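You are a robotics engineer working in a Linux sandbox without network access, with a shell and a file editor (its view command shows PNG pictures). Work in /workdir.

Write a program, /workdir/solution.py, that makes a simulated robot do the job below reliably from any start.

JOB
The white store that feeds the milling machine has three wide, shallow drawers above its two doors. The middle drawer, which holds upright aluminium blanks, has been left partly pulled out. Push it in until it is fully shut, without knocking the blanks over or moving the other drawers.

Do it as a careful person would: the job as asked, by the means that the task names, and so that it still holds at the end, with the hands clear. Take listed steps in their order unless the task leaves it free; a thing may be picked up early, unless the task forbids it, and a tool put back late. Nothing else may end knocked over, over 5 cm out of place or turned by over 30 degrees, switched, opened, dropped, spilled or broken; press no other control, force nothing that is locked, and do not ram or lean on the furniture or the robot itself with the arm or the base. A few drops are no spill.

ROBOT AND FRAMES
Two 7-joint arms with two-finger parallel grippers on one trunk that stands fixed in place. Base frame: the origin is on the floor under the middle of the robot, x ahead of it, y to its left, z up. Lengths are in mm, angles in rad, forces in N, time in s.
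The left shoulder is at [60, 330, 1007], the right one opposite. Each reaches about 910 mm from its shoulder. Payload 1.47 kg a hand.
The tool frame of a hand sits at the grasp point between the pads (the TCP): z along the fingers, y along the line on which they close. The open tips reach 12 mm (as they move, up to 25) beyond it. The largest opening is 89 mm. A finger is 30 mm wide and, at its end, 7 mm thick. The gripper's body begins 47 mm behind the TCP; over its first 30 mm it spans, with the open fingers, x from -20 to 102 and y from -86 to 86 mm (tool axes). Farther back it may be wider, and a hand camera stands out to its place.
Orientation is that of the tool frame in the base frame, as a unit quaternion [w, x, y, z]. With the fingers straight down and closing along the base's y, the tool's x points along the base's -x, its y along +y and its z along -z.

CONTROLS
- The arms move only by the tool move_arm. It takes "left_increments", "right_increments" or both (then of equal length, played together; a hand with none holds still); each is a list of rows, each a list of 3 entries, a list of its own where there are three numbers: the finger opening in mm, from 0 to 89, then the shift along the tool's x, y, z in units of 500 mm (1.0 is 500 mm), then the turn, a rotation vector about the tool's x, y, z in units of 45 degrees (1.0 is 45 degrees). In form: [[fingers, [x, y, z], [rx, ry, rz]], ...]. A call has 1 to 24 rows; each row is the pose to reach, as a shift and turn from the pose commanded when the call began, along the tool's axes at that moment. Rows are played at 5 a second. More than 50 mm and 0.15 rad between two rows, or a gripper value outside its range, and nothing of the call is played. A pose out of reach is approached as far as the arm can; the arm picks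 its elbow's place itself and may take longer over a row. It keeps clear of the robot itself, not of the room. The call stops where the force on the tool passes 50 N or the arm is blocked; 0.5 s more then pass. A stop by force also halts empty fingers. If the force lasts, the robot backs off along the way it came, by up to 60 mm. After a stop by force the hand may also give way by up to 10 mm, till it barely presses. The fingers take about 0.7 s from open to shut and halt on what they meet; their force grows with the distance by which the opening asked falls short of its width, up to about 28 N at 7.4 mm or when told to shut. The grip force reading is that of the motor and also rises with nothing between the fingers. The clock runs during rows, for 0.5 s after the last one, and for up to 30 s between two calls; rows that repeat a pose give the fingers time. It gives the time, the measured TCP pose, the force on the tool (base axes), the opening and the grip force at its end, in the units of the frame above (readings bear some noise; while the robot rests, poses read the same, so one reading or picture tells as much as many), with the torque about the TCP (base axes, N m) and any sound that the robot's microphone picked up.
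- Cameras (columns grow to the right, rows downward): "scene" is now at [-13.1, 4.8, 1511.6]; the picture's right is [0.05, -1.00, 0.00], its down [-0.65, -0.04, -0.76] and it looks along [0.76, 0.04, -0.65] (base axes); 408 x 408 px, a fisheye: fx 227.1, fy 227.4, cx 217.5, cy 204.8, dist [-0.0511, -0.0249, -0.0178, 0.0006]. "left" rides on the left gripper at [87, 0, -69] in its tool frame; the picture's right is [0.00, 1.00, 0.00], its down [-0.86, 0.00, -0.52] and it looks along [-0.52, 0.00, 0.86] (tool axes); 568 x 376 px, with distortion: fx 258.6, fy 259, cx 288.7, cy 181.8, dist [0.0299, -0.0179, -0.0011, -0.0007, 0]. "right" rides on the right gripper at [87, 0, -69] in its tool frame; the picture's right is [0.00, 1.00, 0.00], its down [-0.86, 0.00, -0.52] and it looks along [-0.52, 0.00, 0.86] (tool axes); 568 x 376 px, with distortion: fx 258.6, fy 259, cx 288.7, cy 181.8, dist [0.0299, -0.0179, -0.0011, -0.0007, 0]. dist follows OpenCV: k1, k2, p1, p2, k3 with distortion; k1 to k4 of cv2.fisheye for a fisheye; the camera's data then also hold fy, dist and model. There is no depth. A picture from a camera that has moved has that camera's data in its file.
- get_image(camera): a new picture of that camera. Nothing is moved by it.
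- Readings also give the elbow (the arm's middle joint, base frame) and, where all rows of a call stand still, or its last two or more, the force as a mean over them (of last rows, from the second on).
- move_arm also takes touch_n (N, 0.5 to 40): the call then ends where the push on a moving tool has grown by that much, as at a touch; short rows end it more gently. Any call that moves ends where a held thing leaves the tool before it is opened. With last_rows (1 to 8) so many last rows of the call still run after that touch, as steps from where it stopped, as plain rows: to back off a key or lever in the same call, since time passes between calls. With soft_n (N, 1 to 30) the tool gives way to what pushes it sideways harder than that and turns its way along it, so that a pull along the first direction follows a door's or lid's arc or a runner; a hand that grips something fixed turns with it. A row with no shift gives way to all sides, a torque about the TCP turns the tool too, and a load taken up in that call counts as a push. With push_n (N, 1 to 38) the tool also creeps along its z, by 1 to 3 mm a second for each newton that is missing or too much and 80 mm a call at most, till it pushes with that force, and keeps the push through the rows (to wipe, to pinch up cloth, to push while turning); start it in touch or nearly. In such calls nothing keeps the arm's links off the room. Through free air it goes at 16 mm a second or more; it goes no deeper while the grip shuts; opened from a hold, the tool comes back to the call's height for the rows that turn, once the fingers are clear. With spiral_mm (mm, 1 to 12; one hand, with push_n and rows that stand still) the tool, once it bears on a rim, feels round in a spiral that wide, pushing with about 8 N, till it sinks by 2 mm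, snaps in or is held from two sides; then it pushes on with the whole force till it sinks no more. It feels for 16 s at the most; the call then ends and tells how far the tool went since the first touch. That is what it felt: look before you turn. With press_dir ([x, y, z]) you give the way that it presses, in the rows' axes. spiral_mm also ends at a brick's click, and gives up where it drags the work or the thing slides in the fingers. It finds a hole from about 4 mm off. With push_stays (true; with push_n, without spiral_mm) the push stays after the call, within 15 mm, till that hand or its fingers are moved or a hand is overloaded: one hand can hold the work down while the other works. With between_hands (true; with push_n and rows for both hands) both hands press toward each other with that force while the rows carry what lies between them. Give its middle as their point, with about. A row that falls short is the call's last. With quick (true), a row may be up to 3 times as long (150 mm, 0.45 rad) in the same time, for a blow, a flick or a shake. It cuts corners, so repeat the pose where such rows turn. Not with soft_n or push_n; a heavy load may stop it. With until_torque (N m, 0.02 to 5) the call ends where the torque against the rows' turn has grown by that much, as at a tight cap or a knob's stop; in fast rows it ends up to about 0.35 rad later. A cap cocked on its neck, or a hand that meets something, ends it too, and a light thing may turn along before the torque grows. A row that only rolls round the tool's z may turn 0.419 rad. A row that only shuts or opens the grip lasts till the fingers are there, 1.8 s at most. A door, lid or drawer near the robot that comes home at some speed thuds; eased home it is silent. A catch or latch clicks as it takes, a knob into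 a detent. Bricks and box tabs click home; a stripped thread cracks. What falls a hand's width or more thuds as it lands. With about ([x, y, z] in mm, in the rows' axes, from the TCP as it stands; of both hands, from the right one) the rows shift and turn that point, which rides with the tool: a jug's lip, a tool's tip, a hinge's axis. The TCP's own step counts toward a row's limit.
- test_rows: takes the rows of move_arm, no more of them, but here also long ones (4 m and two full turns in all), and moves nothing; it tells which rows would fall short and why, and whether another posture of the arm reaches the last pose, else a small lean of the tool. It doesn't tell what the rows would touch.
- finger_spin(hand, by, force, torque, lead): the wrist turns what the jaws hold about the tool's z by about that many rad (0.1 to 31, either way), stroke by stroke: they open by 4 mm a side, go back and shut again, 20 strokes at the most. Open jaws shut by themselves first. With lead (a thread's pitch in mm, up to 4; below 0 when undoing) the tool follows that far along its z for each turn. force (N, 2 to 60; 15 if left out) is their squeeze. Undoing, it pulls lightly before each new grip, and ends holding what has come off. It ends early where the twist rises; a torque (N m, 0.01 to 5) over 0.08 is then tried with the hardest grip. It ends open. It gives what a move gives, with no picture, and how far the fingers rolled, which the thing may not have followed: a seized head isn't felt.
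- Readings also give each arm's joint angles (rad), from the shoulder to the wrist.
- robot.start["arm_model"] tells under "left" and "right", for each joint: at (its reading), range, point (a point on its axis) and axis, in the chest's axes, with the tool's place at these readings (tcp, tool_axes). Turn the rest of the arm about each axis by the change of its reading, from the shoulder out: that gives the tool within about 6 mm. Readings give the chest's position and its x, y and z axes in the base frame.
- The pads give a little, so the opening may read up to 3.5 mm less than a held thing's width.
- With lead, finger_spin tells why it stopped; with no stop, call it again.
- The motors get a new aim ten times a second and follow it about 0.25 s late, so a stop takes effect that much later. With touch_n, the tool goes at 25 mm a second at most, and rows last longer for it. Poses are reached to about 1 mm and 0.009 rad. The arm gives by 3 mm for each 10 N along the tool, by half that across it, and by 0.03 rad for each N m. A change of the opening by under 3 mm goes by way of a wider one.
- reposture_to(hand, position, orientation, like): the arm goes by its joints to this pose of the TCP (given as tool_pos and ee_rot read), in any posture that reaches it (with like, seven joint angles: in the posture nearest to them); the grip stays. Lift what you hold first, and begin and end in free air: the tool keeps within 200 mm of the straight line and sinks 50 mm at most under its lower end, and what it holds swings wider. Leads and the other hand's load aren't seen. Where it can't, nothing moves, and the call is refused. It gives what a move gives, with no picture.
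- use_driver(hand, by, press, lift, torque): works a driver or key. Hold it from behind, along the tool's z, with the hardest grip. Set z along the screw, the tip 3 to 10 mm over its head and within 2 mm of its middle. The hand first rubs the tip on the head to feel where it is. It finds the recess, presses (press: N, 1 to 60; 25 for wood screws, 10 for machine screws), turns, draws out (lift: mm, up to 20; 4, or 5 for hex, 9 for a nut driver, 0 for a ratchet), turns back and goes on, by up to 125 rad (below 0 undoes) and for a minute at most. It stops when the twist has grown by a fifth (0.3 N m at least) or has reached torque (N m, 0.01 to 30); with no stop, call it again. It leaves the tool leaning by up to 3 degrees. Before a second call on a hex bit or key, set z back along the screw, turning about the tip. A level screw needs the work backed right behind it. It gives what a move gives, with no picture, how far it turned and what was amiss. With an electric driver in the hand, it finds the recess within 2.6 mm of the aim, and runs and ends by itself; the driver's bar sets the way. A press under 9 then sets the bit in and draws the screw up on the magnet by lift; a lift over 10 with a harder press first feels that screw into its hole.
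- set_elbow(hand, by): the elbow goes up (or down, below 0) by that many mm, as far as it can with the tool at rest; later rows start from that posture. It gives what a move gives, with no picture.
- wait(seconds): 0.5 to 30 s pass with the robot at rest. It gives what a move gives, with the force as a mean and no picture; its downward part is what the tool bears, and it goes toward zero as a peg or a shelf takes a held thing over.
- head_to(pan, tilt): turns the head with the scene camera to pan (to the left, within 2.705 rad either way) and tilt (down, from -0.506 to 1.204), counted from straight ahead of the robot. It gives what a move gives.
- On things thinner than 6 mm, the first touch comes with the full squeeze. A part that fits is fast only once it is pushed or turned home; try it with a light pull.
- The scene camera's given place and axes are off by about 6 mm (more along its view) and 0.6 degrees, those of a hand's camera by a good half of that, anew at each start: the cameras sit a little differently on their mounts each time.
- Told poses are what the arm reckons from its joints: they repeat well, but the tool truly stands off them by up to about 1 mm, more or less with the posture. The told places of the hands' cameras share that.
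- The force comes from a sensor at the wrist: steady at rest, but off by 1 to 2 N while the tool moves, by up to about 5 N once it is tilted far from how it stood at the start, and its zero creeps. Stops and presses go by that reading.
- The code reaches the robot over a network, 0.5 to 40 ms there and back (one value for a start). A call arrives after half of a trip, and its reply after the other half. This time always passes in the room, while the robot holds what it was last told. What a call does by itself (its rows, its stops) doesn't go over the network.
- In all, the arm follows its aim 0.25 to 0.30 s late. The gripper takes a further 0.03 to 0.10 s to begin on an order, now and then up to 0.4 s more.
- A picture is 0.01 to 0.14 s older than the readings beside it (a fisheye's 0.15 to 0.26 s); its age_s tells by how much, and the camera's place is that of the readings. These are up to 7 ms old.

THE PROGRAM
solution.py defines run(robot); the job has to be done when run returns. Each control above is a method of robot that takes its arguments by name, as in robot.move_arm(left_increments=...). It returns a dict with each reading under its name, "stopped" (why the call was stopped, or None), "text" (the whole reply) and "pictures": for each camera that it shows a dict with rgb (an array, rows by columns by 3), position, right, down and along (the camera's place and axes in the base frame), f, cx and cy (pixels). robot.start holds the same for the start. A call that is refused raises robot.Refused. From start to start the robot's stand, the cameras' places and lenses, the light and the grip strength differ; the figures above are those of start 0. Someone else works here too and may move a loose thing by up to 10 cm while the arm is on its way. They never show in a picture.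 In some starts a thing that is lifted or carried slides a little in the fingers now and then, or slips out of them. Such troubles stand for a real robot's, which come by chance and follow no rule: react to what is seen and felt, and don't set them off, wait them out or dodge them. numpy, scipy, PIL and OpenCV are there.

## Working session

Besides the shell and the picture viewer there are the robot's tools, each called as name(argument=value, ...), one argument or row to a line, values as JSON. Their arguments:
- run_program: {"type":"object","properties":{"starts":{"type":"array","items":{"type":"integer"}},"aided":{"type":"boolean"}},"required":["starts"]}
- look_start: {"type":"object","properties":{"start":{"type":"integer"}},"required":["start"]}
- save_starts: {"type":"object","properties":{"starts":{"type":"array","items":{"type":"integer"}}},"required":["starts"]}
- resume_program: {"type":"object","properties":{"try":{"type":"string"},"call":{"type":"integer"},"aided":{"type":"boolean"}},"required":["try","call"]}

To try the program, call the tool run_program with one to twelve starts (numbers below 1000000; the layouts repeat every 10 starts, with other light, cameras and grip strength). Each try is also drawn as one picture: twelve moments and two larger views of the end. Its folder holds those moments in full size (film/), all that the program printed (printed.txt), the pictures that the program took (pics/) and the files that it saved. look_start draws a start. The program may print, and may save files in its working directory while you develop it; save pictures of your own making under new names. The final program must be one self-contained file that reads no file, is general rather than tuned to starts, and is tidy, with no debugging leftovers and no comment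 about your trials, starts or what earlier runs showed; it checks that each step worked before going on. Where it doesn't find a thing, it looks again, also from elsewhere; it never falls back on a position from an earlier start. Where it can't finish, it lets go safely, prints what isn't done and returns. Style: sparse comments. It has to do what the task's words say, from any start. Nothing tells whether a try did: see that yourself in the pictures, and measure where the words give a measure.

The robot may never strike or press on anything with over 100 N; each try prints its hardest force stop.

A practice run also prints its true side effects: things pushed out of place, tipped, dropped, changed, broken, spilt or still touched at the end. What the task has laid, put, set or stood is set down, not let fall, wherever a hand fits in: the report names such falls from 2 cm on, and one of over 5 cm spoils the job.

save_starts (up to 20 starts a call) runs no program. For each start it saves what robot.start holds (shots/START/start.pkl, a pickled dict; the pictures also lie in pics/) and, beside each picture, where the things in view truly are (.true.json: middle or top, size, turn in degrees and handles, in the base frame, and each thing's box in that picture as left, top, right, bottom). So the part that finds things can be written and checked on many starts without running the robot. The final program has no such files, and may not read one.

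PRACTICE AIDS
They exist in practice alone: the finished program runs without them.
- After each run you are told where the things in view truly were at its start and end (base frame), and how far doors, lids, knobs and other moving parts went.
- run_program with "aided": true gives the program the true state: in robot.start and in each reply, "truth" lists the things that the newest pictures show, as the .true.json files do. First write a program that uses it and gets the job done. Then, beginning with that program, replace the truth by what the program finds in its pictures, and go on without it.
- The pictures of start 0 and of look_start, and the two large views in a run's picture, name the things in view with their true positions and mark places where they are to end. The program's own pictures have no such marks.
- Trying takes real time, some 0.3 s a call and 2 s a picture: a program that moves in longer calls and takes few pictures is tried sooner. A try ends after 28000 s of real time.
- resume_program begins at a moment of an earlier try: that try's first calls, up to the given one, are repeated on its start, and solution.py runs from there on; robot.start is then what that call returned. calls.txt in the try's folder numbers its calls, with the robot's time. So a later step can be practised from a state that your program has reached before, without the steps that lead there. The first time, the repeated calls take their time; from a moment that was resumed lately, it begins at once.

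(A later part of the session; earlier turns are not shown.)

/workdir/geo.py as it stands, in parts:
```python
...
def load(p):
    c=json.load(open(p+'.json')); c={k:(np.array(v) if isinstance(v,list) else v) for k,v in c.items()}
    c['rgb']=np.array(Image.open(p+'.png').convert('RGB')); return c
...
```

run_program(
  starts=[1,2,3,4,5,6,7,8,9,11],
  aided=true,
)

```text
start 1: the program ran to its end; ended at 32 s after 16 calls; force stops 0; side effects: none; picture: runs/005_start1/film.png
truly, at the start (base frame, mm): middle store drawer middle [823.0, 87.0, 1233.0], slid to 160.0 (shut 0.0, open 540.0); aluminium blank middle [845.0, 271.0, 1265.0], turned -180.0 degrees
truly, at the end (base frame, mm): middle store drawer middle [983.0, 87.0, 1233.0], slid to -0.0 (shut 0.0, open 540.0)
truly, parts that move: middle store drawer slides from 0 (shut) to 540 (open) mm: 160 at the start, -0 to 160 on the way, -0 at the end; top store drawer slides from 0 (shut) to 540 (open) mm: 0 at the start, 0 to 0 on the way, 0 at the end; bottom store drawer slides from 0 (shut) to 540 (open) mm: 0 at the start, 0 to 0 on the way, 0 at the end
look 3.6  [446.1, 88.3, 1345.3] [0.3, -0.3, 0.6] [1.726, -0.567, -0.473, 1.794, -1.216, 1.454, -1.976] []
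fwd 5.2  [500.8, 85.2, 1247.9] [0.3, -0.8, 0.5] [1.538, -0.632, -0.572, 2.358, -2.014, 1.136, -1.328] []
touch 10.1 stopped in row 16 (l [535.7, 86.9, 1248.2] [0.1, -0.8, 0.6] [1.557, -0.555, -0.672, 2.274, -2.054, 1.063, -1.302] []
push 15.0  [618.5, 86.5, 1247.9] [-5.6, 0.5, 2.5] [1.595, -0.288, -0.932, 2.028, -2.096, 0.787, -1.173] []
push 18.9  [683.0, 86.2, 1248.1] [-6.1, -0.1, 2.1] [1.567, 0.124, -1.199, 1.759, -2.014, 0.412, -0.962] []
slow 0.6 24.3  [695.7, 86.3, 1247.6] [-11.2, 0.6, 1.6] [1.485, 0.209, -1.183, 1.7, -1.997, 0.339, -0.913] []
slow 0.6 26.0 stopped in row 6 (le [695.8, 86.5, 1247.0] [-3.0, -0.3, 1.5] [1.487, 0.204, -1.182, 1.703, -2.007, 0.342, -0.904] []
back 28.1  [621.5, 88.6, 1248.6] [0.4, -0.5, 0.6] [1.639, -0.3, -0.97, 2.021, -2.094, 0.801, -1.196] []
look 30.0  [446.4, 86.6, 1345.4] [0.5, -0.3, 0.6] [1.682, -0.546, -0.456, 1.789, -1.19, 1.433, -1.997] []
away 32.1  [380.6, 328.9, 1258.4] [0.2, -0.3, 0.4] [1.44, -1.436, -0.272, 2.4, -1.262, 1.602, -2.238] []

start 2: the program ran to its end; ended at 36 s after 16 calls; force stops 0; side effects: none; picture: runs/005_start2/film.png
truly, at the start (base frame, mm): middle store drawer middle [823.0, 37.0, 1233.0], slid to 160.0 (shut 0.0, open 540.0); aluminium blank middle [845.0, 221.0, 1265.0], turned -180.0 degrees
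truly, at the end (base frame, mm): middle store drawer middle [983.0, 37.0, 1233.0], slid to -0.0 (shut 0.0, open 540.0)
truly, parts that move: middle store drawer slides from 0 (shut) to 540 (open) mm: 160 at the start, -0 to 160 on the way, -0 at the end; top store drawer slides from 0 (shut) to 540 (open) mm: 0 at the start, 0 to 0 on the way, 0 at the end; bottom store drawer slides from 0 (shut) to 540 (open) mm: 0 at the start, 0 to 0 on the way, 0 at the end
look 3.8  [446.9, 37.4, 1345.1] [0.5, -0.9, 0.0] [1.789, -0.417, -0.536, 1.689, -1.175, 1.424, -1.946] []
fwd 5.4  [500.7, 37.5, 1248.5] [0.0, -1.1, 0.1] [1.595, -0.461, -0.571, 2.246, -1.951, 1.161, -1.274] []
touch 10.5 stopped in row 17 (l [536.0, 36.8, 1247.5] [-0.2, -1.0, 0.5] [1.576, -0.375, -0.651, 2.166, -1.977, 1.052, -1.244] []
push 15.5  [618.5, 36.5, 1247.8] [-6.9, 1.9, 0.5] [1.52, -0.101, -0.85, 1.923, -1.977, 0.738, -1.138] []
push 19.5  [683.4, 36.4, 1248.0] [-6.9, 0.6, 0.3] [1.408, 0.211, -0.99, 1.677, -1.888, 0.438, -1.026] []
slow 0.4 24.9  [692.6, 36.3, 1247.9] [-6.8, 0.0, 0.6] [1.37, 0.253, -0.986, 1.641, -1.862, 0.407, -1.025] []
slow 0.4 29.2 stopped in row 19 (l [696.0, 36.2, 1247.9] [-3.0, -0.2, 0.3] [1.356, 0.269, -0.983, 1.627, -1.852, 0.396, -1.023] []
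back 31.4  [621.8, 37.6, 1248.3] [0.0, -1.1, 0.3] [1.545, -0.094, -0.881, 1.915, -1.976, 0.73, -1.138] []
look 33.1  [446.2, 37.1, 1345.0] [0.1, -0.9, 0.6] [1.719, -0.405, -0.496, 1.695, -1.147, 1.396, -1.957] []
away 35.6  [379.1, 330.1, 1261.7] [0.3, -0.9, 0.3] [1.45, -1.429, -0.265, 2.384, -1.258, 1.621, -2.241] []

start 3: the program ran to its end; ended at 30 s after 15 calls; force stops 0; side effects: none; picture: runs/005_start3/film.png
truly, at the start (base frame, mm): middle store drawer middle [773.0, 87.0, 1233.0], slid to 160.0 (shut 0.0, open 540.0)
truly, at the end (base frame, mm): middle store drawer middle [933.0, 87.0, 1233.0], slid to -0.0 (shut 0.0, open 540.0)
truly, parts that move: middle store drawer slides from 0 (shut) to 540 (open) mm: 160 at the start, -0 to 160 on the way, -0 at the end; top store drawer slides from 0 (shut) to 540 (open) mm: 0 at the start, 0 to 0 on the way, 0 at the end; bottom store drawer slides from 0 (shut) to 540 (open) mm: 0 at the start, 0 to 0 on the way, 0 at the end
look 4.3  [396.4, 87.6, 1345.1] [-0.7, -1.0, 0.2] [1.522, -0.579, -0.253, 1.855, -1.11, 1.47, -1.967] []
fwd 6.6  [451.0, 85.9, 1248.7] [-0.9, -1.4, -0.1] [1.37, -0.675, -0.33, 2.445, -1.881, 1.164, -1.328] []
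touch 11.4 stopped in row 16 (l [485.1, 87.0, 1248.5] [-0.7, -1.2, 0.1] [1.349, -0.606, -0.408, 2.381, -1.939, 1.079, -1.299] []
push 16.3  [568.8, 86.7, 1248.4] [-7.5, 0.9, 1.5] [1.354, -0.389, -0.618, 2.173, -2.044, 0.867, -1.206] []
push 20.2  [632.8, 86.5, 1248.2] [-6.7, -0.2, 2.6] [1.332, -0.155, -0.763, 1.965, -2.066, 0.663, -1.096] []
slow 1.0 24.3 stopped in row 18 (l [645.2, 86.7, 1247.4] [-3.8, -0.5, 0.3] [1.316, -0.105, -0.785, 1.92, -2.058, 0.613, -1.08] []
back 26.4  [572.2, 87.8, 1246.9] [-0.5, -0.8, 0.2] [1.3, -0.365, -0.585, 2.162, -2.033, 0.84, -1.196] []
look 28.1  [396.1, 85.8, 1345.5] [-0.8, -1.3, 0.3] [1.468, -0.571, -0.227, 1.859, -1.086, 1.44, -1.974] []
away 30.2  [378.3, 329.9, 1261.1] [-0.6, -1.3, 0.2] [1.326, -1.403, -0.278, 2.4, -1.197, 1.51, -2.265] []

start 4: the program ran to its end; ended at 29 s after 15 calls; force stops 0; side effects: none; picture: runs/005_start4/film.png
truly, at the start (base frame, mm): middle store drawer middle [823.0, 87.0, 1233.0], slid to 160.0 (shut 0.0, open 540.0)
truly, at the end (base frame, mm): middle store drawer middle [983.0, 87.0, 1233.0], slid to -0.0 (shut 0.0, open 540.0)
truly, parts that move: middle store drawer slides from 0 (shut) to 540 (open) mm: 160 at the start, -0 to 160 on the way, -0 at the end; top store drawer slides from 0 (shut) to 540 (open) mm: 0 at the start, 0 to 0 on the way, 0 at the end; bottom store drawer slides from 0 (shut) to 540 (open) mm: 0 at the start, 0 to 0 on the way, 0 at the end
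look 3.5  [446.1, 86.5, 1345.4] [0.3, -0.4, 0.1] [1.58, -0.531, -0.407, 1.801, -1.141, 1.377, -2.011] []
fwd 5.1  [500.9, 87.1, 1247.4] [0.4, -0.2, -0.4] [1.391, -0.581, -0.475, 2.349, -1.972, 1.065, -1.283] []
touch 10.1 stopped in row 17 (l [535.5, 87.5, 1247.8] [0.3, -0.2, -0.2] [1.403, -0.499, -0.571, 2.267, -2.016, 0.984, -1.262] []
push 15.1  [618.8, 87.1, 1247.5] [-5.7, 1.7, -0.2] [1.395, -0.227, -0.777, 2.018, -2.065, 0.723, -1.141] []
push 19.0  [683.4, 86.9, 1247.5] [-5.5, 1.1, -0.5] [1.304, 0.077, -0.902, 1.768, -2.035, 0.454, -0.995] []
slow 1.5 22.1 stopped in row 13 (l [695.9, 87.3, 1248.0] [-3.5, 0.7, -0.4] [1.332, 0.147, -0.983, 1.712, -2.018, 0.391, -0.96] ['heard: thud']
back 24.3  [621.7, 86.7, 1248.4] [0.5, -0.2, -0.4] [1.422, -0.222, -0.808, 2.007, -2.066, 0.719, -1.143] []
look 26.1  [445.7, 85.9, 1345.7] [0.3, -1.1, -0.2] [1.562, -0.52, -0.396, 1.796, -1.133, 1.375, -2.004] []
away 28.6  [381.0, 330.1, 1258.9] [0.6, -0.9, -0.4] [1.346, -1.414, -0.284, 2.405, -1.216, 1.517, -2.262] []

start 5: the program ran to its end; ended at 30 s after 15 calls; force stops 0; side effects: none; picture: runs/005_start5/film.png
truly, at the start (base frame, mm): middle store drawer middle [823.0, 37.0, 1233.0], slid to 160.0 (shut 0.0, open 540.0); aluminium blank middle [845.0, 221.0, 1265.0], turned -180.0 degrees
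truly, at the end (base frame, mm): middle store drawer middle [983.0, 37.0, 1233.0], slid to -0.0 (shut 0.0, open 540.0)
truly, parts that move: middle store drawer slides from 0 (shut) to 540 (open) mm: 160 at the start, -0 to 160 on the way, -0 at the end; top store drawer slides from 0 (shut) to 540 (open) mm: 0 at the start, 0 to 0 on the way, 0 at the end; bottom store drawer slides from 0 (shut) to 540 (open) mm: 0 at the start, 0 to 0 on the way, 0 at the end
look 3.6  [445.6, 37.2, 1345.8] [0.9, -1.2, -1.6] [-1.157, -1.276, 0.653, 1.696, 1.082, 1.344, 3.067] []
fwd 5.6  [498.9, 36.7, 1251.1] [0.8, -1.8, -1.8] [-1.314, -2.018, 0.78, 2.222, 1.813, 0.927, 2.944] []
touch 10.7 stopped in row 17 (l [536.2, 37.4, 1249.3] [0.3, -1.9, -2.2] [-1.278, -1.848, 0.939, 2.129, 1.792, 0.707, 2.897] []
push 15.6  [617.9, 37.0, 1249.5] [-6.4, 0.3, -1.6] [-1.408, -1.607, 1.105, 1.892, 1.836, 0.483, 2.796] []
push 19.6  [682.9, 37.3, 1249.4] [-6.0, 0.2, -1.1] [-1.606, -1.562, 1.143, 1.681, 1.908, 0.449, 2.78] []
slow 1.5 22.7 stopped in row 13 (l [696.0, 37.0, 1249.1] [-2.4, -1.2, -1.3] [-1.644, -1.545, 1.157, 1.634, 1.911, 0.436, 2.78] ['heard: thud']
back 24.9  [621.5, 35.7, 1245.7] [0.5, -1.7, -2.1] [-1.401, -1.583, 1.129, 1.885, 1.845, 0.459, 2.773] []
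look 27.4  [446.7, 35.8, 1345.2] [0.7, -1.5, -1.5] [-1.173, -1.288, 0.646, 1.695, 1.105, 1.358, 3.058] []
away 29.8  [379.3, 330.5, 1259.6] [0.4, -1.6, -1.8] [-1.014, -1.319, 0.286, 2.429, 1.025, 1.244, 2.374] []

start 6: the program ran to its end; ended at 35 s after 16 calls; force stops 0; side effects: none; picture: runs/005_start6/film.png
truly, at the start (base frame, mm): middle store drawer middle [773.0, 87.0, 1233.0], slid to 160.0 (shut 0.0, open 540.0)
truly, at the end (base frame, mm): middle store drawer middle [933.0, 87.0, 1233.0], slid to -0.0 (shut 0.0, open 540.0)
truly, parts that move: middle store drawer slides from 0 (shut) to 540 (open) mm: 160 at the start, -0 to 160 on the way, -0 at the end; top store drawer slides from 0 (shut) to 540 (open) mm: 0 at the start, 0 to 0 on the way, 0 at the end; bottom store drawer slides from 0 (shut) to 540 (open) mm: 0 at the start, 0 to 0 on the way, 0 at the end
look 3.6  [396.4, 87.0, 1345.3] [0.7, -0.5, 0.3] [1.532, -0.579, -0.258, 1.854, -1.115, 1.473, -1.958] []
fwd 5.2  [451.1, 87.0, 1247.5] [0.4, -0.9, 0.5] [1.374, -0.681, -0.333, 2.45, -1.885, 1.166, -1.33] []
touch 10.2 stopped in row 17 (l [485.5, 87.1, 1248.1] [0.3, -1.0, 0.2] [1.353, -0.606, -0.412, 2.381, -1.941, 1.079, -1.3] []
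push 15.2  [568.3, 86.4, 1248.1] [-5.3, 0.0, 0.5] [1.363, -0.389, -0.621, 2.173, -2.039, 0.874, -1.213] []
push 19.1  [632.8, 86.2, 1248.1] [-5.7, -1.2, 2.0] [1.339, -0.157, -0.77, 1.965, -2.065, 0.66, -1.103] []
slow 0.4 24.5  [641.9, 86.2, 1248.2] [-6.2, -0.4, 1.9] [1.33, -0.119, -0.789, 1.932, -2.063, 0.627, -1.086] []
slow 0.4 28.9 stopped in row 19 (l [645.2, 86.3, 1247.9] [-2.0, -1.3, 1.8] [1.323, -0.106, -0.792, 1.922, -2.066, 0.609, -1.077] []
back 31.0  [572.0, 89.3, 1247.6] [0.9, -0.7, 0.5] [1.306, -0.368, -0.586, 2.164, -2.03, 0.857, -1.199] []
look 33.0  [395.9, 86.2, 1345.4] [0.7, -0.8, 0.1] [1.475, -0.571, -0.23, 1.855, -1.086, 1.447, -1.981] []
away 35.3  [380.0, 329.5, 1259.1] [0.5, -0.7, 0.0] [1.325, -1.407, -0.283, 2.407, -1.204, 1.503, -2.258] []

start 7: the program ran to its end; ended at 28 s after 15 calls; force stops 0; side effects: none; picture: runs/005_start7/film.png
truly, at the start (base frame, mm): middle store drawer middle [823.0, 87.0, 1233.0], slid to 160.0 (shut 0.0, open 540.0)
truly, at the end (base frame, mm): middle store drawer middle [983.0, 87.0, 1233.0], slid to -0.0 (shut 0.0, open 540.0)
truly, parts that move: middle store drawer slides from 0 (shut) to 540 (open) mm: 160 at the start, -0 to 160 on the way, -0 at the end; top store drawer slides from 0 (shut) to 540 (open) mm: 0 at the start, 0 to 0 on the way, 0 at the end; bottom store drawer slides from 0 (shut) to 540 (open) mm: 0 at the start, 0 to 0 on the way, 0 at the end
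look 3.6  [445.7, 86.0, 1344.6] [-0.8, -0.4, -0.3] [1.578, -0.527, -0.405, 1.799, -1.138, 1.379, -2.011] []
fwd 5.2  [501.4, 87.6, 1248.9] [-1.4, -0.3, -0.9] [1.381, -0.576, -0.469, 2.347, -1.976, 1.063, -1.283] []
touch 10.0 stopped in row 16 (l [535.5, 87.0, 1247.8] [-2.0, -0.3, -0.3] [1.4, -0.497, -0.567, 2.267, -2.018, 0.981, -1.258] []
push 15.0  [619.0, 86.8, 1247.7] [-7.7, 1.7, -0.4] [1.389, -0.225, -0.773, 2.018, -2.07, 0.721, -1.133] []
push 19.0  [682.5, 86.7, 1247.5] [-7.7, 1.0, -0.6] [1.302, 0.07, -0.895, 1.772, -2.042, 0.459, -0.991] []
slow 1.5 22.0 stopped in row 12 (l [695.5, 86.8, 1247.4] [-5.4, 0.9, -0.6] [1.325, 0.147, -0.976, 1.714, -2.028, 0.394, -0.951] []
back 24.1  [621.3, 88.1, 1249.1] [-1.5, -0.4, -0.6] [1.414, -0.227, -0.801, 2.011, -2.075, 0.714, -1.14] []
look 25.9  [446.7, 87.7, 1344.6] [-0.4, 0.1, -0.3] [1.543, -0.529, -0.391, 1.808, -1.124, 1.354, -2.012] []
away 28.2  [379.0, 329.8, 1260.4] [-0.8, -0.2, -0.3] [1.33, -1.405, -0.278, 2.405, -1.208, 1.511, -2.262] []

start 8: the program ran to its end; ended at 33 s after 16 calls; force stops 0; side effects: none; picture: runs/005_start8/film.png
truly, at the start (base frame, mm): middle store drawer middle [823.0, 37.0, 1233.0], slid to 160.0 (shut 0.0, open 540.0); aluminium blank middle [845.0, 221.0, 1265.0], turned -180.0 degrees
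truly, at the end (base frame, mm): middle store drawer middle [983.0, 37.0, 1233.0], slid to -0.0 (shut 0.0, open 540.0)
truly, parts that move: middle store drawer slides from 0 (shut) to 540 (open) mm: 160 at the start, -0 to 160 on the way, -0 at the end; top store drawer slides from 0 (shut) to 540 (open) mm: 0 at the start, 0 to 0 on the way, 0 at the end; bottom store drawer slides from 0 (shut) to 540 (open) mm: 0 at the start, 0 to 0 on the way, 0 at the end
look 3.9  [446.1, 37.1, 1344.5] [0.1, 0.6, -0.3] [1.789, -0.417, -0.534, 1.689, -1.175, 1.428, -1.946] []
fwd 5.5  [501.1, 37.0, 1248.4] [0.2, 0.2, -0.4] [1.59, -0.463, -0.571, 2.244, -1.948, 1.148, -1.278] []
touch 10.4 stopped in row 16 (l [535.4, 37.1, 1248.3] [0.0, 0.6, -0.2] [1.573, -0.374, -0.646, 2.162, -1.969, 1.052, -1.246] []
push 15.4  [618.7, 36.2, 1248.3] [-6.5, 2.6, 0.0] [1.511, -0.096, -0.841, 1.92, -1.972, 0.74, -1.141] []
push 19.4  [683.0, 35.9, 1248.6] [-5.9, 1.8, -0.1] [1.396, 0.204, -0.972, 1.679, -1.89, 0.443, -1.033] []
slow 0.6 24.8  [695.5, 36.0, 1248.4] [-10.7, 2.5, -0.2] [1.344, 0.262, -0.967, 1.627, -1.864, 0.394, -1.021] []
slow 0.6 26.8 stopped in row 7 (le [695.6, 36.2, 1247.7] [-3.6, 1.2, -0.3] [1.344, 0.26, -0.965, 1.63, -1.868, 0.398, -1.021] []
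back 29.0  [621.9, 38.0, 1247.9] [0.3, 0.4, -0.4] [1.522, -0.094, -0.862, 1.916, -1.983, 0.724, -1.134] []
look 30.7  [445.4, 36.5, 1344.2] [0.4, 0.2, -0.4] [1.726, -0.408, -0.496, 1.702, -1.157, 1.398, -1.953] []
away 33.1  [378.8, 329.9, 1261.3] [0.2, 0.2, -0.4] [1.44, -1.429, -0.264, 2.393, -1.258, 1.613, -2.232] []

start 9: the program ran to its end; ended at 35 s after 16 calls; force stops 0; side effects: none; picture: runs/005_start9/film.png
truly, at the start (base frame, mm): middle store drawer middle [773.0, 87.0, 1233.0], slid to 160.0 (shut 0.0, open 540.0)
truly, at the end (base frame, mm): middle store drawer middle [933.0, 87.0, 1233.0], slid to -0.0 (shut 0.0, open 540.0); aluminium blank middle [815.0, 345.0, 1145.0], turned -179.0 degrees
truly, parts that move: middle store drawer slides from 0 (shut) to 540 (open) mm: 160 at the start, -0 to 160 on the way, -0 at the end; top store drawer slides from 0 (shut) to 540 (open) mm: 0 at the start, 0 to 0 on the way, 0 at the end; bottom store drawer slides from 0 (shut) to 540 (open) mm: 0 at the start, 0 to 0 on the way, 0 at the end
look 3.5  [396.0, 87.2, 1345.6] [-0.1, 1.4, 0.0] [1.531, -0.576, -0.258, 1.848, -1.107, 1.477, -1.967] []
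fwd 5.2  [451.8, 86.6, 1247.9] [-0.9, 1.4, 1.2] [1.372, -0.674, -0.332, 2.443, -1.881, 1.169, -1.326] []
touch 10.1 stopped in row 16 (l [485.7, 86.6, 1248.3] [-0.9, 1.7, 0.3] [1.353, -0.602, -0.41, 2.379, -1.944, 1.084, -1.293] []
push 15.0  [567.8, 86.4, 1248.4] [-6.6, 2.6, 1.8] [1.363, -0.393, -0.621, 2.176, -2.049, 0.876, -1.203] []
push 18.9  [633.4, 86.2, 1248.4] [-7.9, 2.1, 1.4] [1.342, -0.157, -0.775, 1.963, -2.065, 0.653, -1.107] []
slow 0.4 24.3  [642.5, 86.4, 1248.4] [-7.6, 2.3, 1.3] [1.333, -0.119, -0.794, 1.93, -2.063, 0.618, -1.087] []
slow 0.4 28.5 stopped in row 18 (l [645.7, 86.5, 1248.2] [-4.2, 2.4, 0.8] [1.326, -0.105, -0.798, 1.918, -2.061, 0.607, -1.082] ['heard: thud']
back 30.6  [571.2, 87.9, 1247.0] [-0.5, 1.2, 0.5] [1.309, -0.37, -0.59, 2.166, -2.03, 0.848, -1.206] []
look 32.4  [395.9, 86.4, 1345.0] [0.0, 0.8, -0.2] [1.456, -0.571, -0.222, 1.861, -1.08, 1.435, -1.97] []
away 34.7  [380.9, 330.6, 1260.3] [-0.5, 0.7, 0.1] [1.326, -1.403, -0.284, 2.4, -1.204, 1.504, -2.267] []

start 11: the program ran to its end; ended at 34 s after 16 calls; force stops 0; side effects: none; picture: runs/005_start11/film.png
truly, at the start (base frame, mm): middle store drawer middle [823.0, 87.0, 1233.0], slid to 160.0 (shut 0.0, open 540.0); aluminium blank middle [845.0, 271.0, 1265.0], turned -180.0 degrees
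truly, at the end (base frame, mm): middle store drawer middle [983.0, 87.0, 1233.0], slid to -0.0 (shut 0.0, open 540.0)
truly, parts that move: middle store drawer slides from 0 (shut) to 540 (open) mm: 160 at the start, -0 to 160 on the way, -0 at the end; top store drawer slides from 0 (shut) to 540 (open) mm: 0 at the start, 0 to 0 on the way, 0 at the end; bottom store drawer slides from 0 (shut) to 540 (open) mm: 0 at the start, 0 to 0 on the way, 0 at the end
look 4.3  [446.5, 88.0, 1344.9] [-0.3, 0.0, 0.1] [1.723, -0.565, -0.473, 1.794, -1.213, 1.452, -1.981] []
fwd 6.0  [501.6, 86.3, 1247.9] [-0.2, -0.5, 0.1] [1.524, -0.625, -0.564, 2.356, -2.011, 1.133, -1.323] []
touch 11.7 stopped in row 16 (l [535.7, 87.0, 1248.2] [-0.4, 0.4, -0.1] [1.545, -0.553, -0.667, 2.276, -2.054, 1.054, -1.295] []
push 16.7  [619.0, 86.6, 1248.1] [-6.6, 2.3, 0.1] [1.614, -0.291, -0.946, 2.026, -2.093, 0.799, -1.183] []
push 20.6  [683.3, 86.4, 1247.9] [-6.3, 1.4, 1.9] [1.581, 0.129, -1.22, 1.758, -2.037, 0.4, -0.939] []
slow 0.6 26.0  [695.8, 86.5, 1247.9] [-13.1, 2.2, 0.7] [1.492, 0.216, -1.199, 1.695, -2.019, 0.321, -0.89] []
slow 0.6 27.9 stopped in row 7 (le [695.8, 86.9, 1247.0] [-4.4, 1.1, 0.0] [1.496, 0.213, -1.197, 1.7, -2.021, 0.328, -0.89] []
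back 30.2  [621.9, 87.3, 1248.2] [0.0, 0.1, -0.1] [1.66, -0.307, -0.988, 2.021, -2.105, 0.803, -1.192] []
look 31.9  [446.5, 86.8, 1345.3] [0.1, -0.1, -0.5] [1.705, -0.56, -0.464, 1.798, -1.206, 1.438, -1.979] []
away 34.1  [380.0, 329.9, 1261.1] [-0.2, -0.6, -0.3] [1.447, -1.435, -0.269, 2.393, -1.264, 1.611, -2.238] []
```

```bash
cd /workdir; python3 -c "
import pickle,json
for i in range(20):
    s=pickle.load(open(f'shots/{i}/start.pkl','rb'))
    print(i,s['left_joint angles'],s['left_elbow'],s['right_joint angles'],s['right_elbow'])
"; python3 -c "
from PIL import Image
import glob
W=Image.new('RGB',(568*3,376*4))
for i,s in enumerate([1,2,3,5,6,9]):
    f=sorted(glob.glob(f'runs/005_start{s}/pics/*left.png'))[1:]
    for j,p in enumerate(f): W.paste(Image.open(p).rotate(180),(568*(i%3),376*(2*(i//3)+j)))
W.save('/tmp/m.png')
"
```

```text
0 [1.787, -0.75, -0.894, 1.424, -0.677, 2.128, -2.494] [138.0, 492.9, 1244.0] [-0.899, -0.653, 0.445, 1.738, 0.291, 1.991, 2.726] [-10.2, -205.9, 1268.2]
1 [1.787, -0.75, -0.894, 1.426, -0.677, 2.128, -2.494] [138.0, 493.1, 1244.0] [-0.899, -0.654, 0.445, 1.738, 0.29, 1.991, 2.726] [-10.0, -206.1, 1268.0]
2 [1.785, -0.75, -0.894, 1.424, -0.675, 2.129, -2.496] [136.9, 493.0, 1244.1] [-0.899, -0.653, 0.445, 1.738, 0.291, 1.991, 2.726] [-10.0, -206.1, 1268.1]
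3 [1.52, -0.894, -0.569, 1.693, -0.539, 2.183, -2.335] [78.0, 531.8, 1225.0] [1.054, -0.702, -0.497, 1.73, -0.351, 2.025, -2.639] [5.9, -476.0, 1261.2]
4 [1.518, -0.894, -0.569, 1.695, -0.541, 2.182, -2.335] [78.0, 532.0, 1225.0] [1.056, -0.7, -0.497, 1.728, -0.351, 2.028, -2.639] [6.1, -475.9, 1261.0]
5 [-1.349, -0.452, 0.897, 1.468, 0.374, 1.941, 2.779] [78.0, 224.9, 1285.0] [1.401, -0.838, -0.565, 1.703, -0.492, 2.133, -2.419] [56.1, -520.1, 1236.0]
6 [1.522, -0.895, -0.571, 1.693, -0.541, 2.183, -2.335] [78.0, 532.0, 1225.0] [1.052, -0.702, -0.494, 1.73, -0.349, 2.025, -2.639] [5.0, -476.1, 1261.0]
7 [1.52, -0.894, -0.569, 1.693, -0.541, 2.183, -2.335] [78.0, 531.8, 1225.0] [1.054, -0.702, -0.497, 1.731, -0.351, 2.025, -2.639] [5.9, -475.9, 1260.9]
8 [1.787, -0.75, -0.892, 1.426, -0.677, 2.129, -2.494] [138.0, 493.1, 1244.1] [-0.899, -0.653, 0.445, 1.738, 0.291, 1.993, 2.728] [-10.1, -206.0, 1268.9]
9 [1.52, -0.895, -0.569, 1.693, -0.541, 2.183, -2.335] [78.1, 532.1, 1225.0] [1.052, -0.703, -0.496, 1.731, -0.351, 2.023, -2.641] [5.1, -475.9, 1260.1]
10 [1.787, -0.75, -0.892, 1.426, -0.677, 2.129, -2.494] [137.9, 492.8, 1243.9] [-0.899, -0.654, 0.445, 1.74, 0.291, 1.991, 2.728] [-9.9, -205.9, 1268.0]
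11 [1.785, -0.75, -0.892, 1.426, -0.677, 2.129, -2.494] [137.0, 493.1, 1243.9] [-0.897, -0.654, 0.445, 1.738, 0.291, 1.99, 2.728] [-9.9, -206.1, 1267.9]
12 [1.785, -0.75, -0.894, 1.426, -0.677, 2.129, -2.494] [137.9, 493.2, 1243.9] [-0.899, -0.653, 0.445, 1.738, 0.291, 1.991, 2.726] [-10.0, -206.1, 1267.9]
13 [1.785, -0.75, -0.892, 1.426, -0.677, 2.129, -2.494] [137.1, 493.0, 1244.0] [-0.899, -0.653, 0.445, 1.738, 0.291, 1.991, 2.726] [-9.9, -206.1, 1268.1]
14 [1.52, -0.895, -0.569, 1.693, -0.543, 2.185, -2.334] [78.0, 532.1, 1225.1] [1.054, -0.702, -0.497, 1.73, -0.351, 2.025, -2.639] [6.0, -476.0, 1261.0]
15 [1.52, -0.895, -0.569, 1.693, -0.541, 2.183, -2.335] [77.9, 532.1, 1225.0] [1.054, -0.702, -0.497, 1.73, -0.351, 2.025, -2.639] [6.0, -476.2, 1261.1]
16 [1.787, -0.75, -0.894, 1.426, -0.675, 2.128, -2.496] [137.9, 492.9, 1243.9] [-0.899, -0.653, 0.445, 1.74, 0.29, 1.991, 2.726] [-9.8, -206.0, 1267.9]
17 [1.52, -0.895, -0.569, 1.693, -0.541, 2.183, -2.335] [78.0, 531.9, 1225.1] [1.054, -0.702, -0.497, 1.73, -0.349, 2.025, -2.639] [5.8, -476.1, 1261.2]
18 [-1.347, -0.45, 0.895, 1.468, 0.375, 1.941, 2.779] [78.1, 224.8, 1284.9] [1.4, -0.838, -0.564, 1.705, -0.492, 2.133, -2.421] [55.9, -519.9, 1235.9]
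19 [1.785, -0.75, -0.894, 1.424, -0.677, 2.128, -2.494] [137.0, 493.0, 1243.9] [-0.899, -0.653, 0.445, 1.738, 0.291, 1.991, 2.726] [-10.0, -206.1, 1268.0]
```

View /workdir/runs/005_start5/film.png

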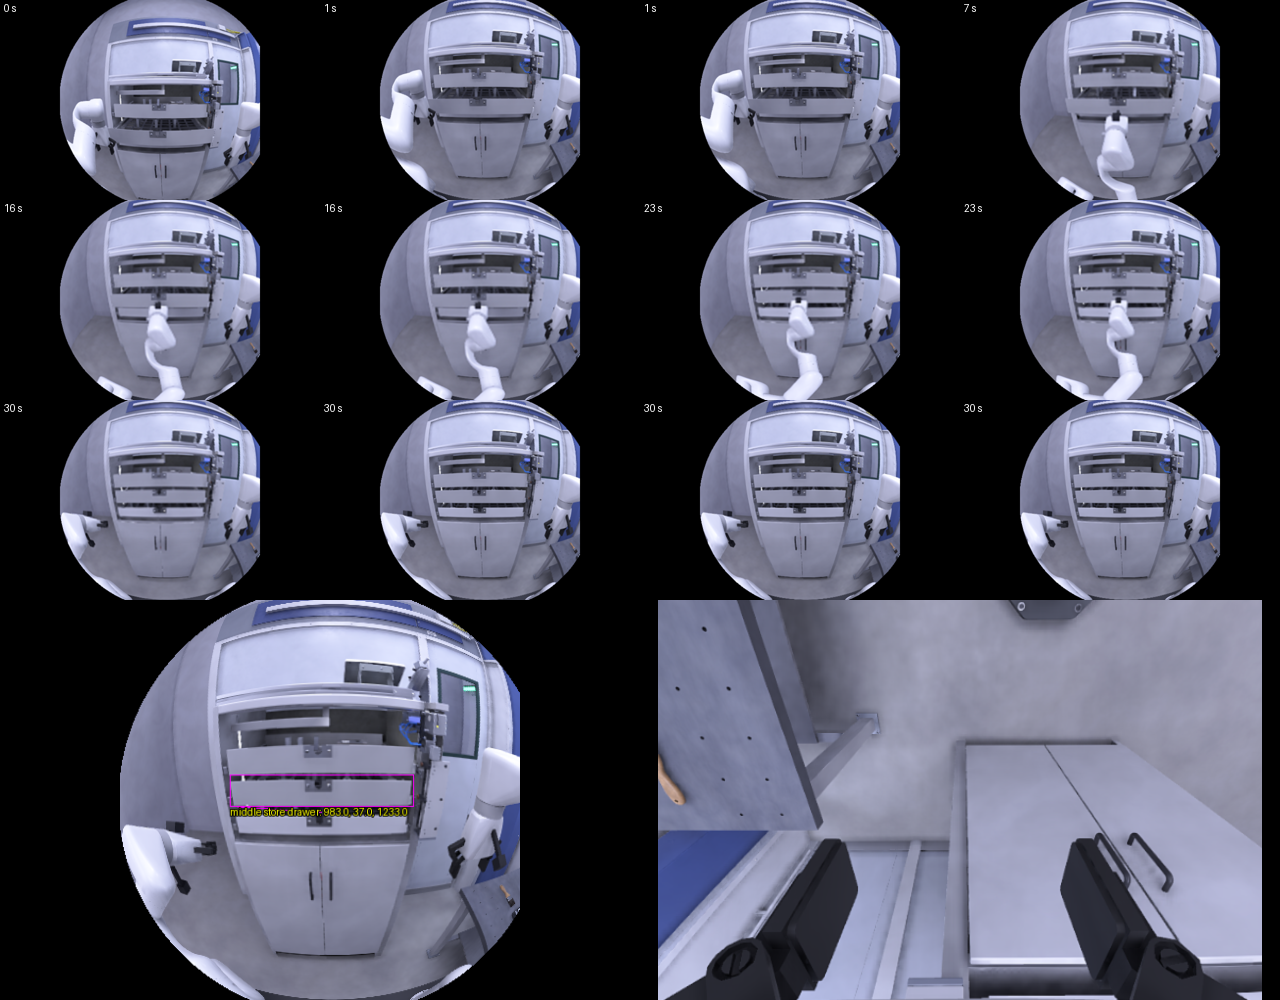

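View /tmp/m.png

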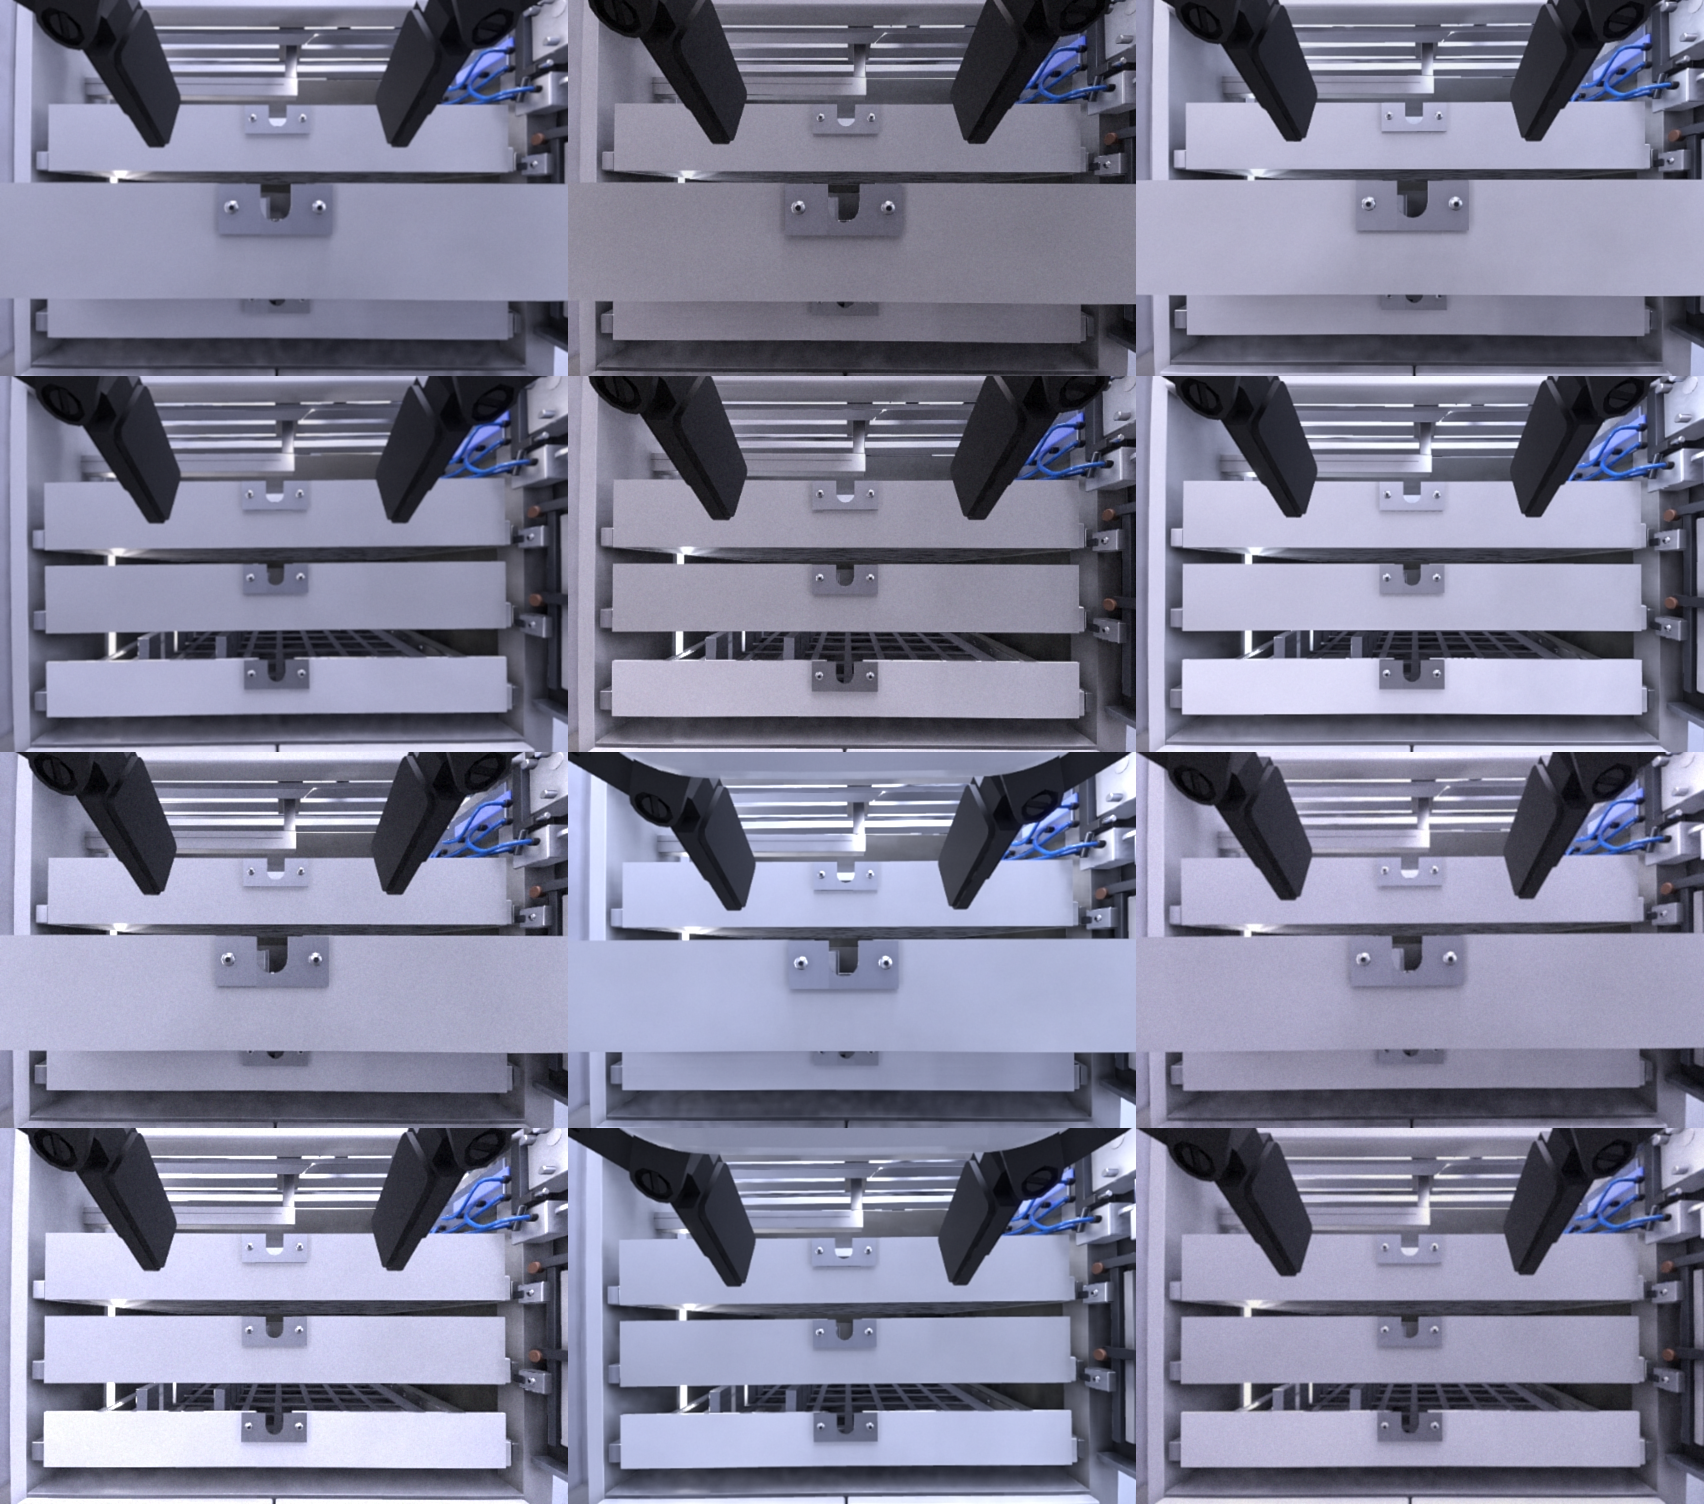

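save_starts(
  starts=[20,21,22,23,24,25,26,27,28,29,30,31,32,33,34,35,36,37,38,39],
)

```text
shots/20: start.pkl, pics/000_scene.true.json, pics/000_right.true.json, pics/000_left.true.json
shots/21: start.pkl, pics/000_scene.true.json, pics/000_right.true.json, pics/000_left.true.json
shots/22: start.pkl, pics/000_scene.true.json, pics/000_right.true.json, pics/000_left.true.json
shots/23: start.pkl, pics/000_scene.true.json, pics/000_right.true.json, pics/000_left.true.json
shots/24: start.pkl, pics/000_scene.true.json, pics/000_right.true.json, pics/000_left.true.json
shots/25: start.pkl, pics/000_scene.true.json, pics/000_right.true.json, pics/000_left.true.json
shots/26: start.pkl, pics/000_scene.true.json, pics/000_right.true.json, pics/000_left.true.json
shots/27: start.pkl, pics/000_scene.true.json, pics/000_right.true.json, pics/000_left.true.json
shots/28: start.pkl, pics/000_scene.true.json, pics/000_right.true.json, pics/000_left.true.json
shots/29: start.pkl, pics/000_scene.true.json, pics/000_right.true.json, pics/000_left.true.json
shots/30: start.pkl, pics/000_scene.true.json, pics/000_right.true.json, pics/000_left.true.json
shots/31: start.pkl, pics/000_scene.true.json, pics/000_right.true.json, pics/000_left.true.json
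shots/32: start.pkl, pics/000_scene.true.json, pics/000_right.true.json, pics/000_left.true.json
shots/33: start.pkl, pics/000_scene.true.json, pics/000_right.true.json, pics/000_left.true.json
shots/34: start.pkl, pics/000_scene.true.json, pics/000_right.true.json, pics/000_left.true.json
shots/35: start.pkl, pics/000_scene.true.json, pics/000_right.true.json, pics/000_left.true.json
shots/36: start.pkl, pics/000_scene.true.json, pics/000_right.true.json, pics/000_left.true.json
shots/37: start.pkl, pics/000_scene.true.json, pics/000_right.true.json, pics/000_left.true.json
shots/38: start.pkl, pics/000_scene.true.json, pics/000_right.true.json, pics/000_left.true.json
shots/39: start.pkl, pics/000_scene.true.json, pics/000_right.true.json, pics/000_left.true.json
```

save_starts(
  starts=[40,41,42,43,44,45,46,47,48,49,50,51,52,53,54,55,56,57,58,59],
)

```text
shots/40: start.pkl, pics/000_scene.true.json, pics/000_right.true.json, pics/000_left.true.json
shots/41: start.pkl, pics/000_scene.true.json, pics/000_right.true.json, pics/000_left.true.json
shots/42: start.pkl, pics/000_scene.true.json, pics/000_right.true.json, pics/000_left.true.json
shots/43: start.pkl, pics/000_scene.true.json, pics/000_right.true.json, pics/000_left.true.json
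shots/44: start.pkl, pics/000_scene.true.json, pics/000_right.true.json, pics/000_left.true.json
shots/45: start.pkl, pics/000_scene.true.json, pics/000_right.true.json, pics/000_left.true.json
shots/46: start.pkl, pics/000_scene.true.json, pics/000_right.true.json, pics/000_left.true.json
shots/47: start.pkl, pics/000_scene.true.json, pics/000_right.true.json, pics/000_left.true.json
shots/48: start.pkl, pics/000_scene.true.json, pics/000_right.true.json, pics/000_left.true.json
shots/49: start.pkl, pics/000_scene.true.json, pics/000_right.true.json, pics/000_left.true.json
shots/50: start.pkl, pics/000_scene.true.json, pics/000_right.true.json, pics/000_left.true.json
shots/51: start.pkl, pics/000_scene.true.json, pics/000_right.true.json, pics/000_left.true.json
shots/52: start.pkl, pics/000_scene.true.json, pics/000_right.true.json, pics/000_left.true.json
shots/53: start.pkl, pics/000_scene.true.json, pics/000_right.true.json, pics/000_left.true.json
shots/54: start.pkl, pics/000_scene.true.json, pics/000_right.true.json, pics/000_left.true.json
shots/55: start.pkl, pics/000_scene.true.json, pics/000_right.true.json, pics/000_left.true.json
shots/56: start.pkl, pics/000_scene.true.json, pics/000_right.true.json, pics/000_left.true.json
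shots/57: start.pkl, pics/000_scene.true.json, pics/000_right.true.json, pics/000_left.true.json
shots/58: start.pkl, pics/000_scene.true.json, pics/000_right.true.json, pics/000_left.true.json
shots/59: start.pkl, pics/000_scene.true.json, pics/000_right.true.json, pics/000_left.true.json
```

```bash
cd /workdir; python3 -c "
import pickle,json,collections
C=collections.defaultdict(list)
for i in range(60):
    s=pickle.load(open(f'shots/{i}/start.pkl','rb'))
    t=json.load(open(f'shots/{i}/pics/000_scene.true.json'))['things']
    d=[x for x in t if 'drawer' in x['name']]
    k=(tuple(d[0]['centre']) if d else None,d[0]['now'] if d else None,round(s['left_tool_pos'][0],-1),round(s['left_elbow'][1],-1),round(s['right_tool_pos'][0],-1),round(s['right_elbow'][1],-1))
    C[k].append(i)
for k,v in sorted(C.items()): print(k,v)
"; nproc
```

```text
((773.0, 87.0, 1233.0), 160.0, 330.0, 530.0, 330.0, -480.0) [3, 6, 9, 23, 26, 36, 40, 43, 46, 50, 53, 59]
((773.0, 87.0, 1233.0), 160.0, 430.0, 490.0, 330.0, -210.0) [0, 10, 13, 16, 19, 20, 29, 30, 33, 39, 49, 56]
((823.0, 37.0, 1233.0), 160.0, 330.0, 530.0, 330.0, -480.0) [15]
((823.0, 37.0, 1233.0), 160.0, 430.0, 220.0, 330.0, -520.0) [5, 18, 25, 55]
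((823.0, 37.0, 1233.0), 160.0, 430.0, 230.0, 330.0, -520.0) [28, 38, 42]
((823.0, 37.0, 1233.0), 160.0, 430.0, 490.0, 330.0, -210.0) [2, 8, 12, 22, 32, 35, 45, 48, 52, 58]
((823.0, 87.0, 1233.0), 160.0, 330.0, 530.0, 330.0, -480.0) [4, 7, 14, 17, 21, 24, 27, 31, 37, 41, 47]
((823.0, 87.0, 1233.0), 160.0, 430.0, 490.0, 330.0, -210.0) [1, 11, 34, 44, 51, 54, 57]
2
```

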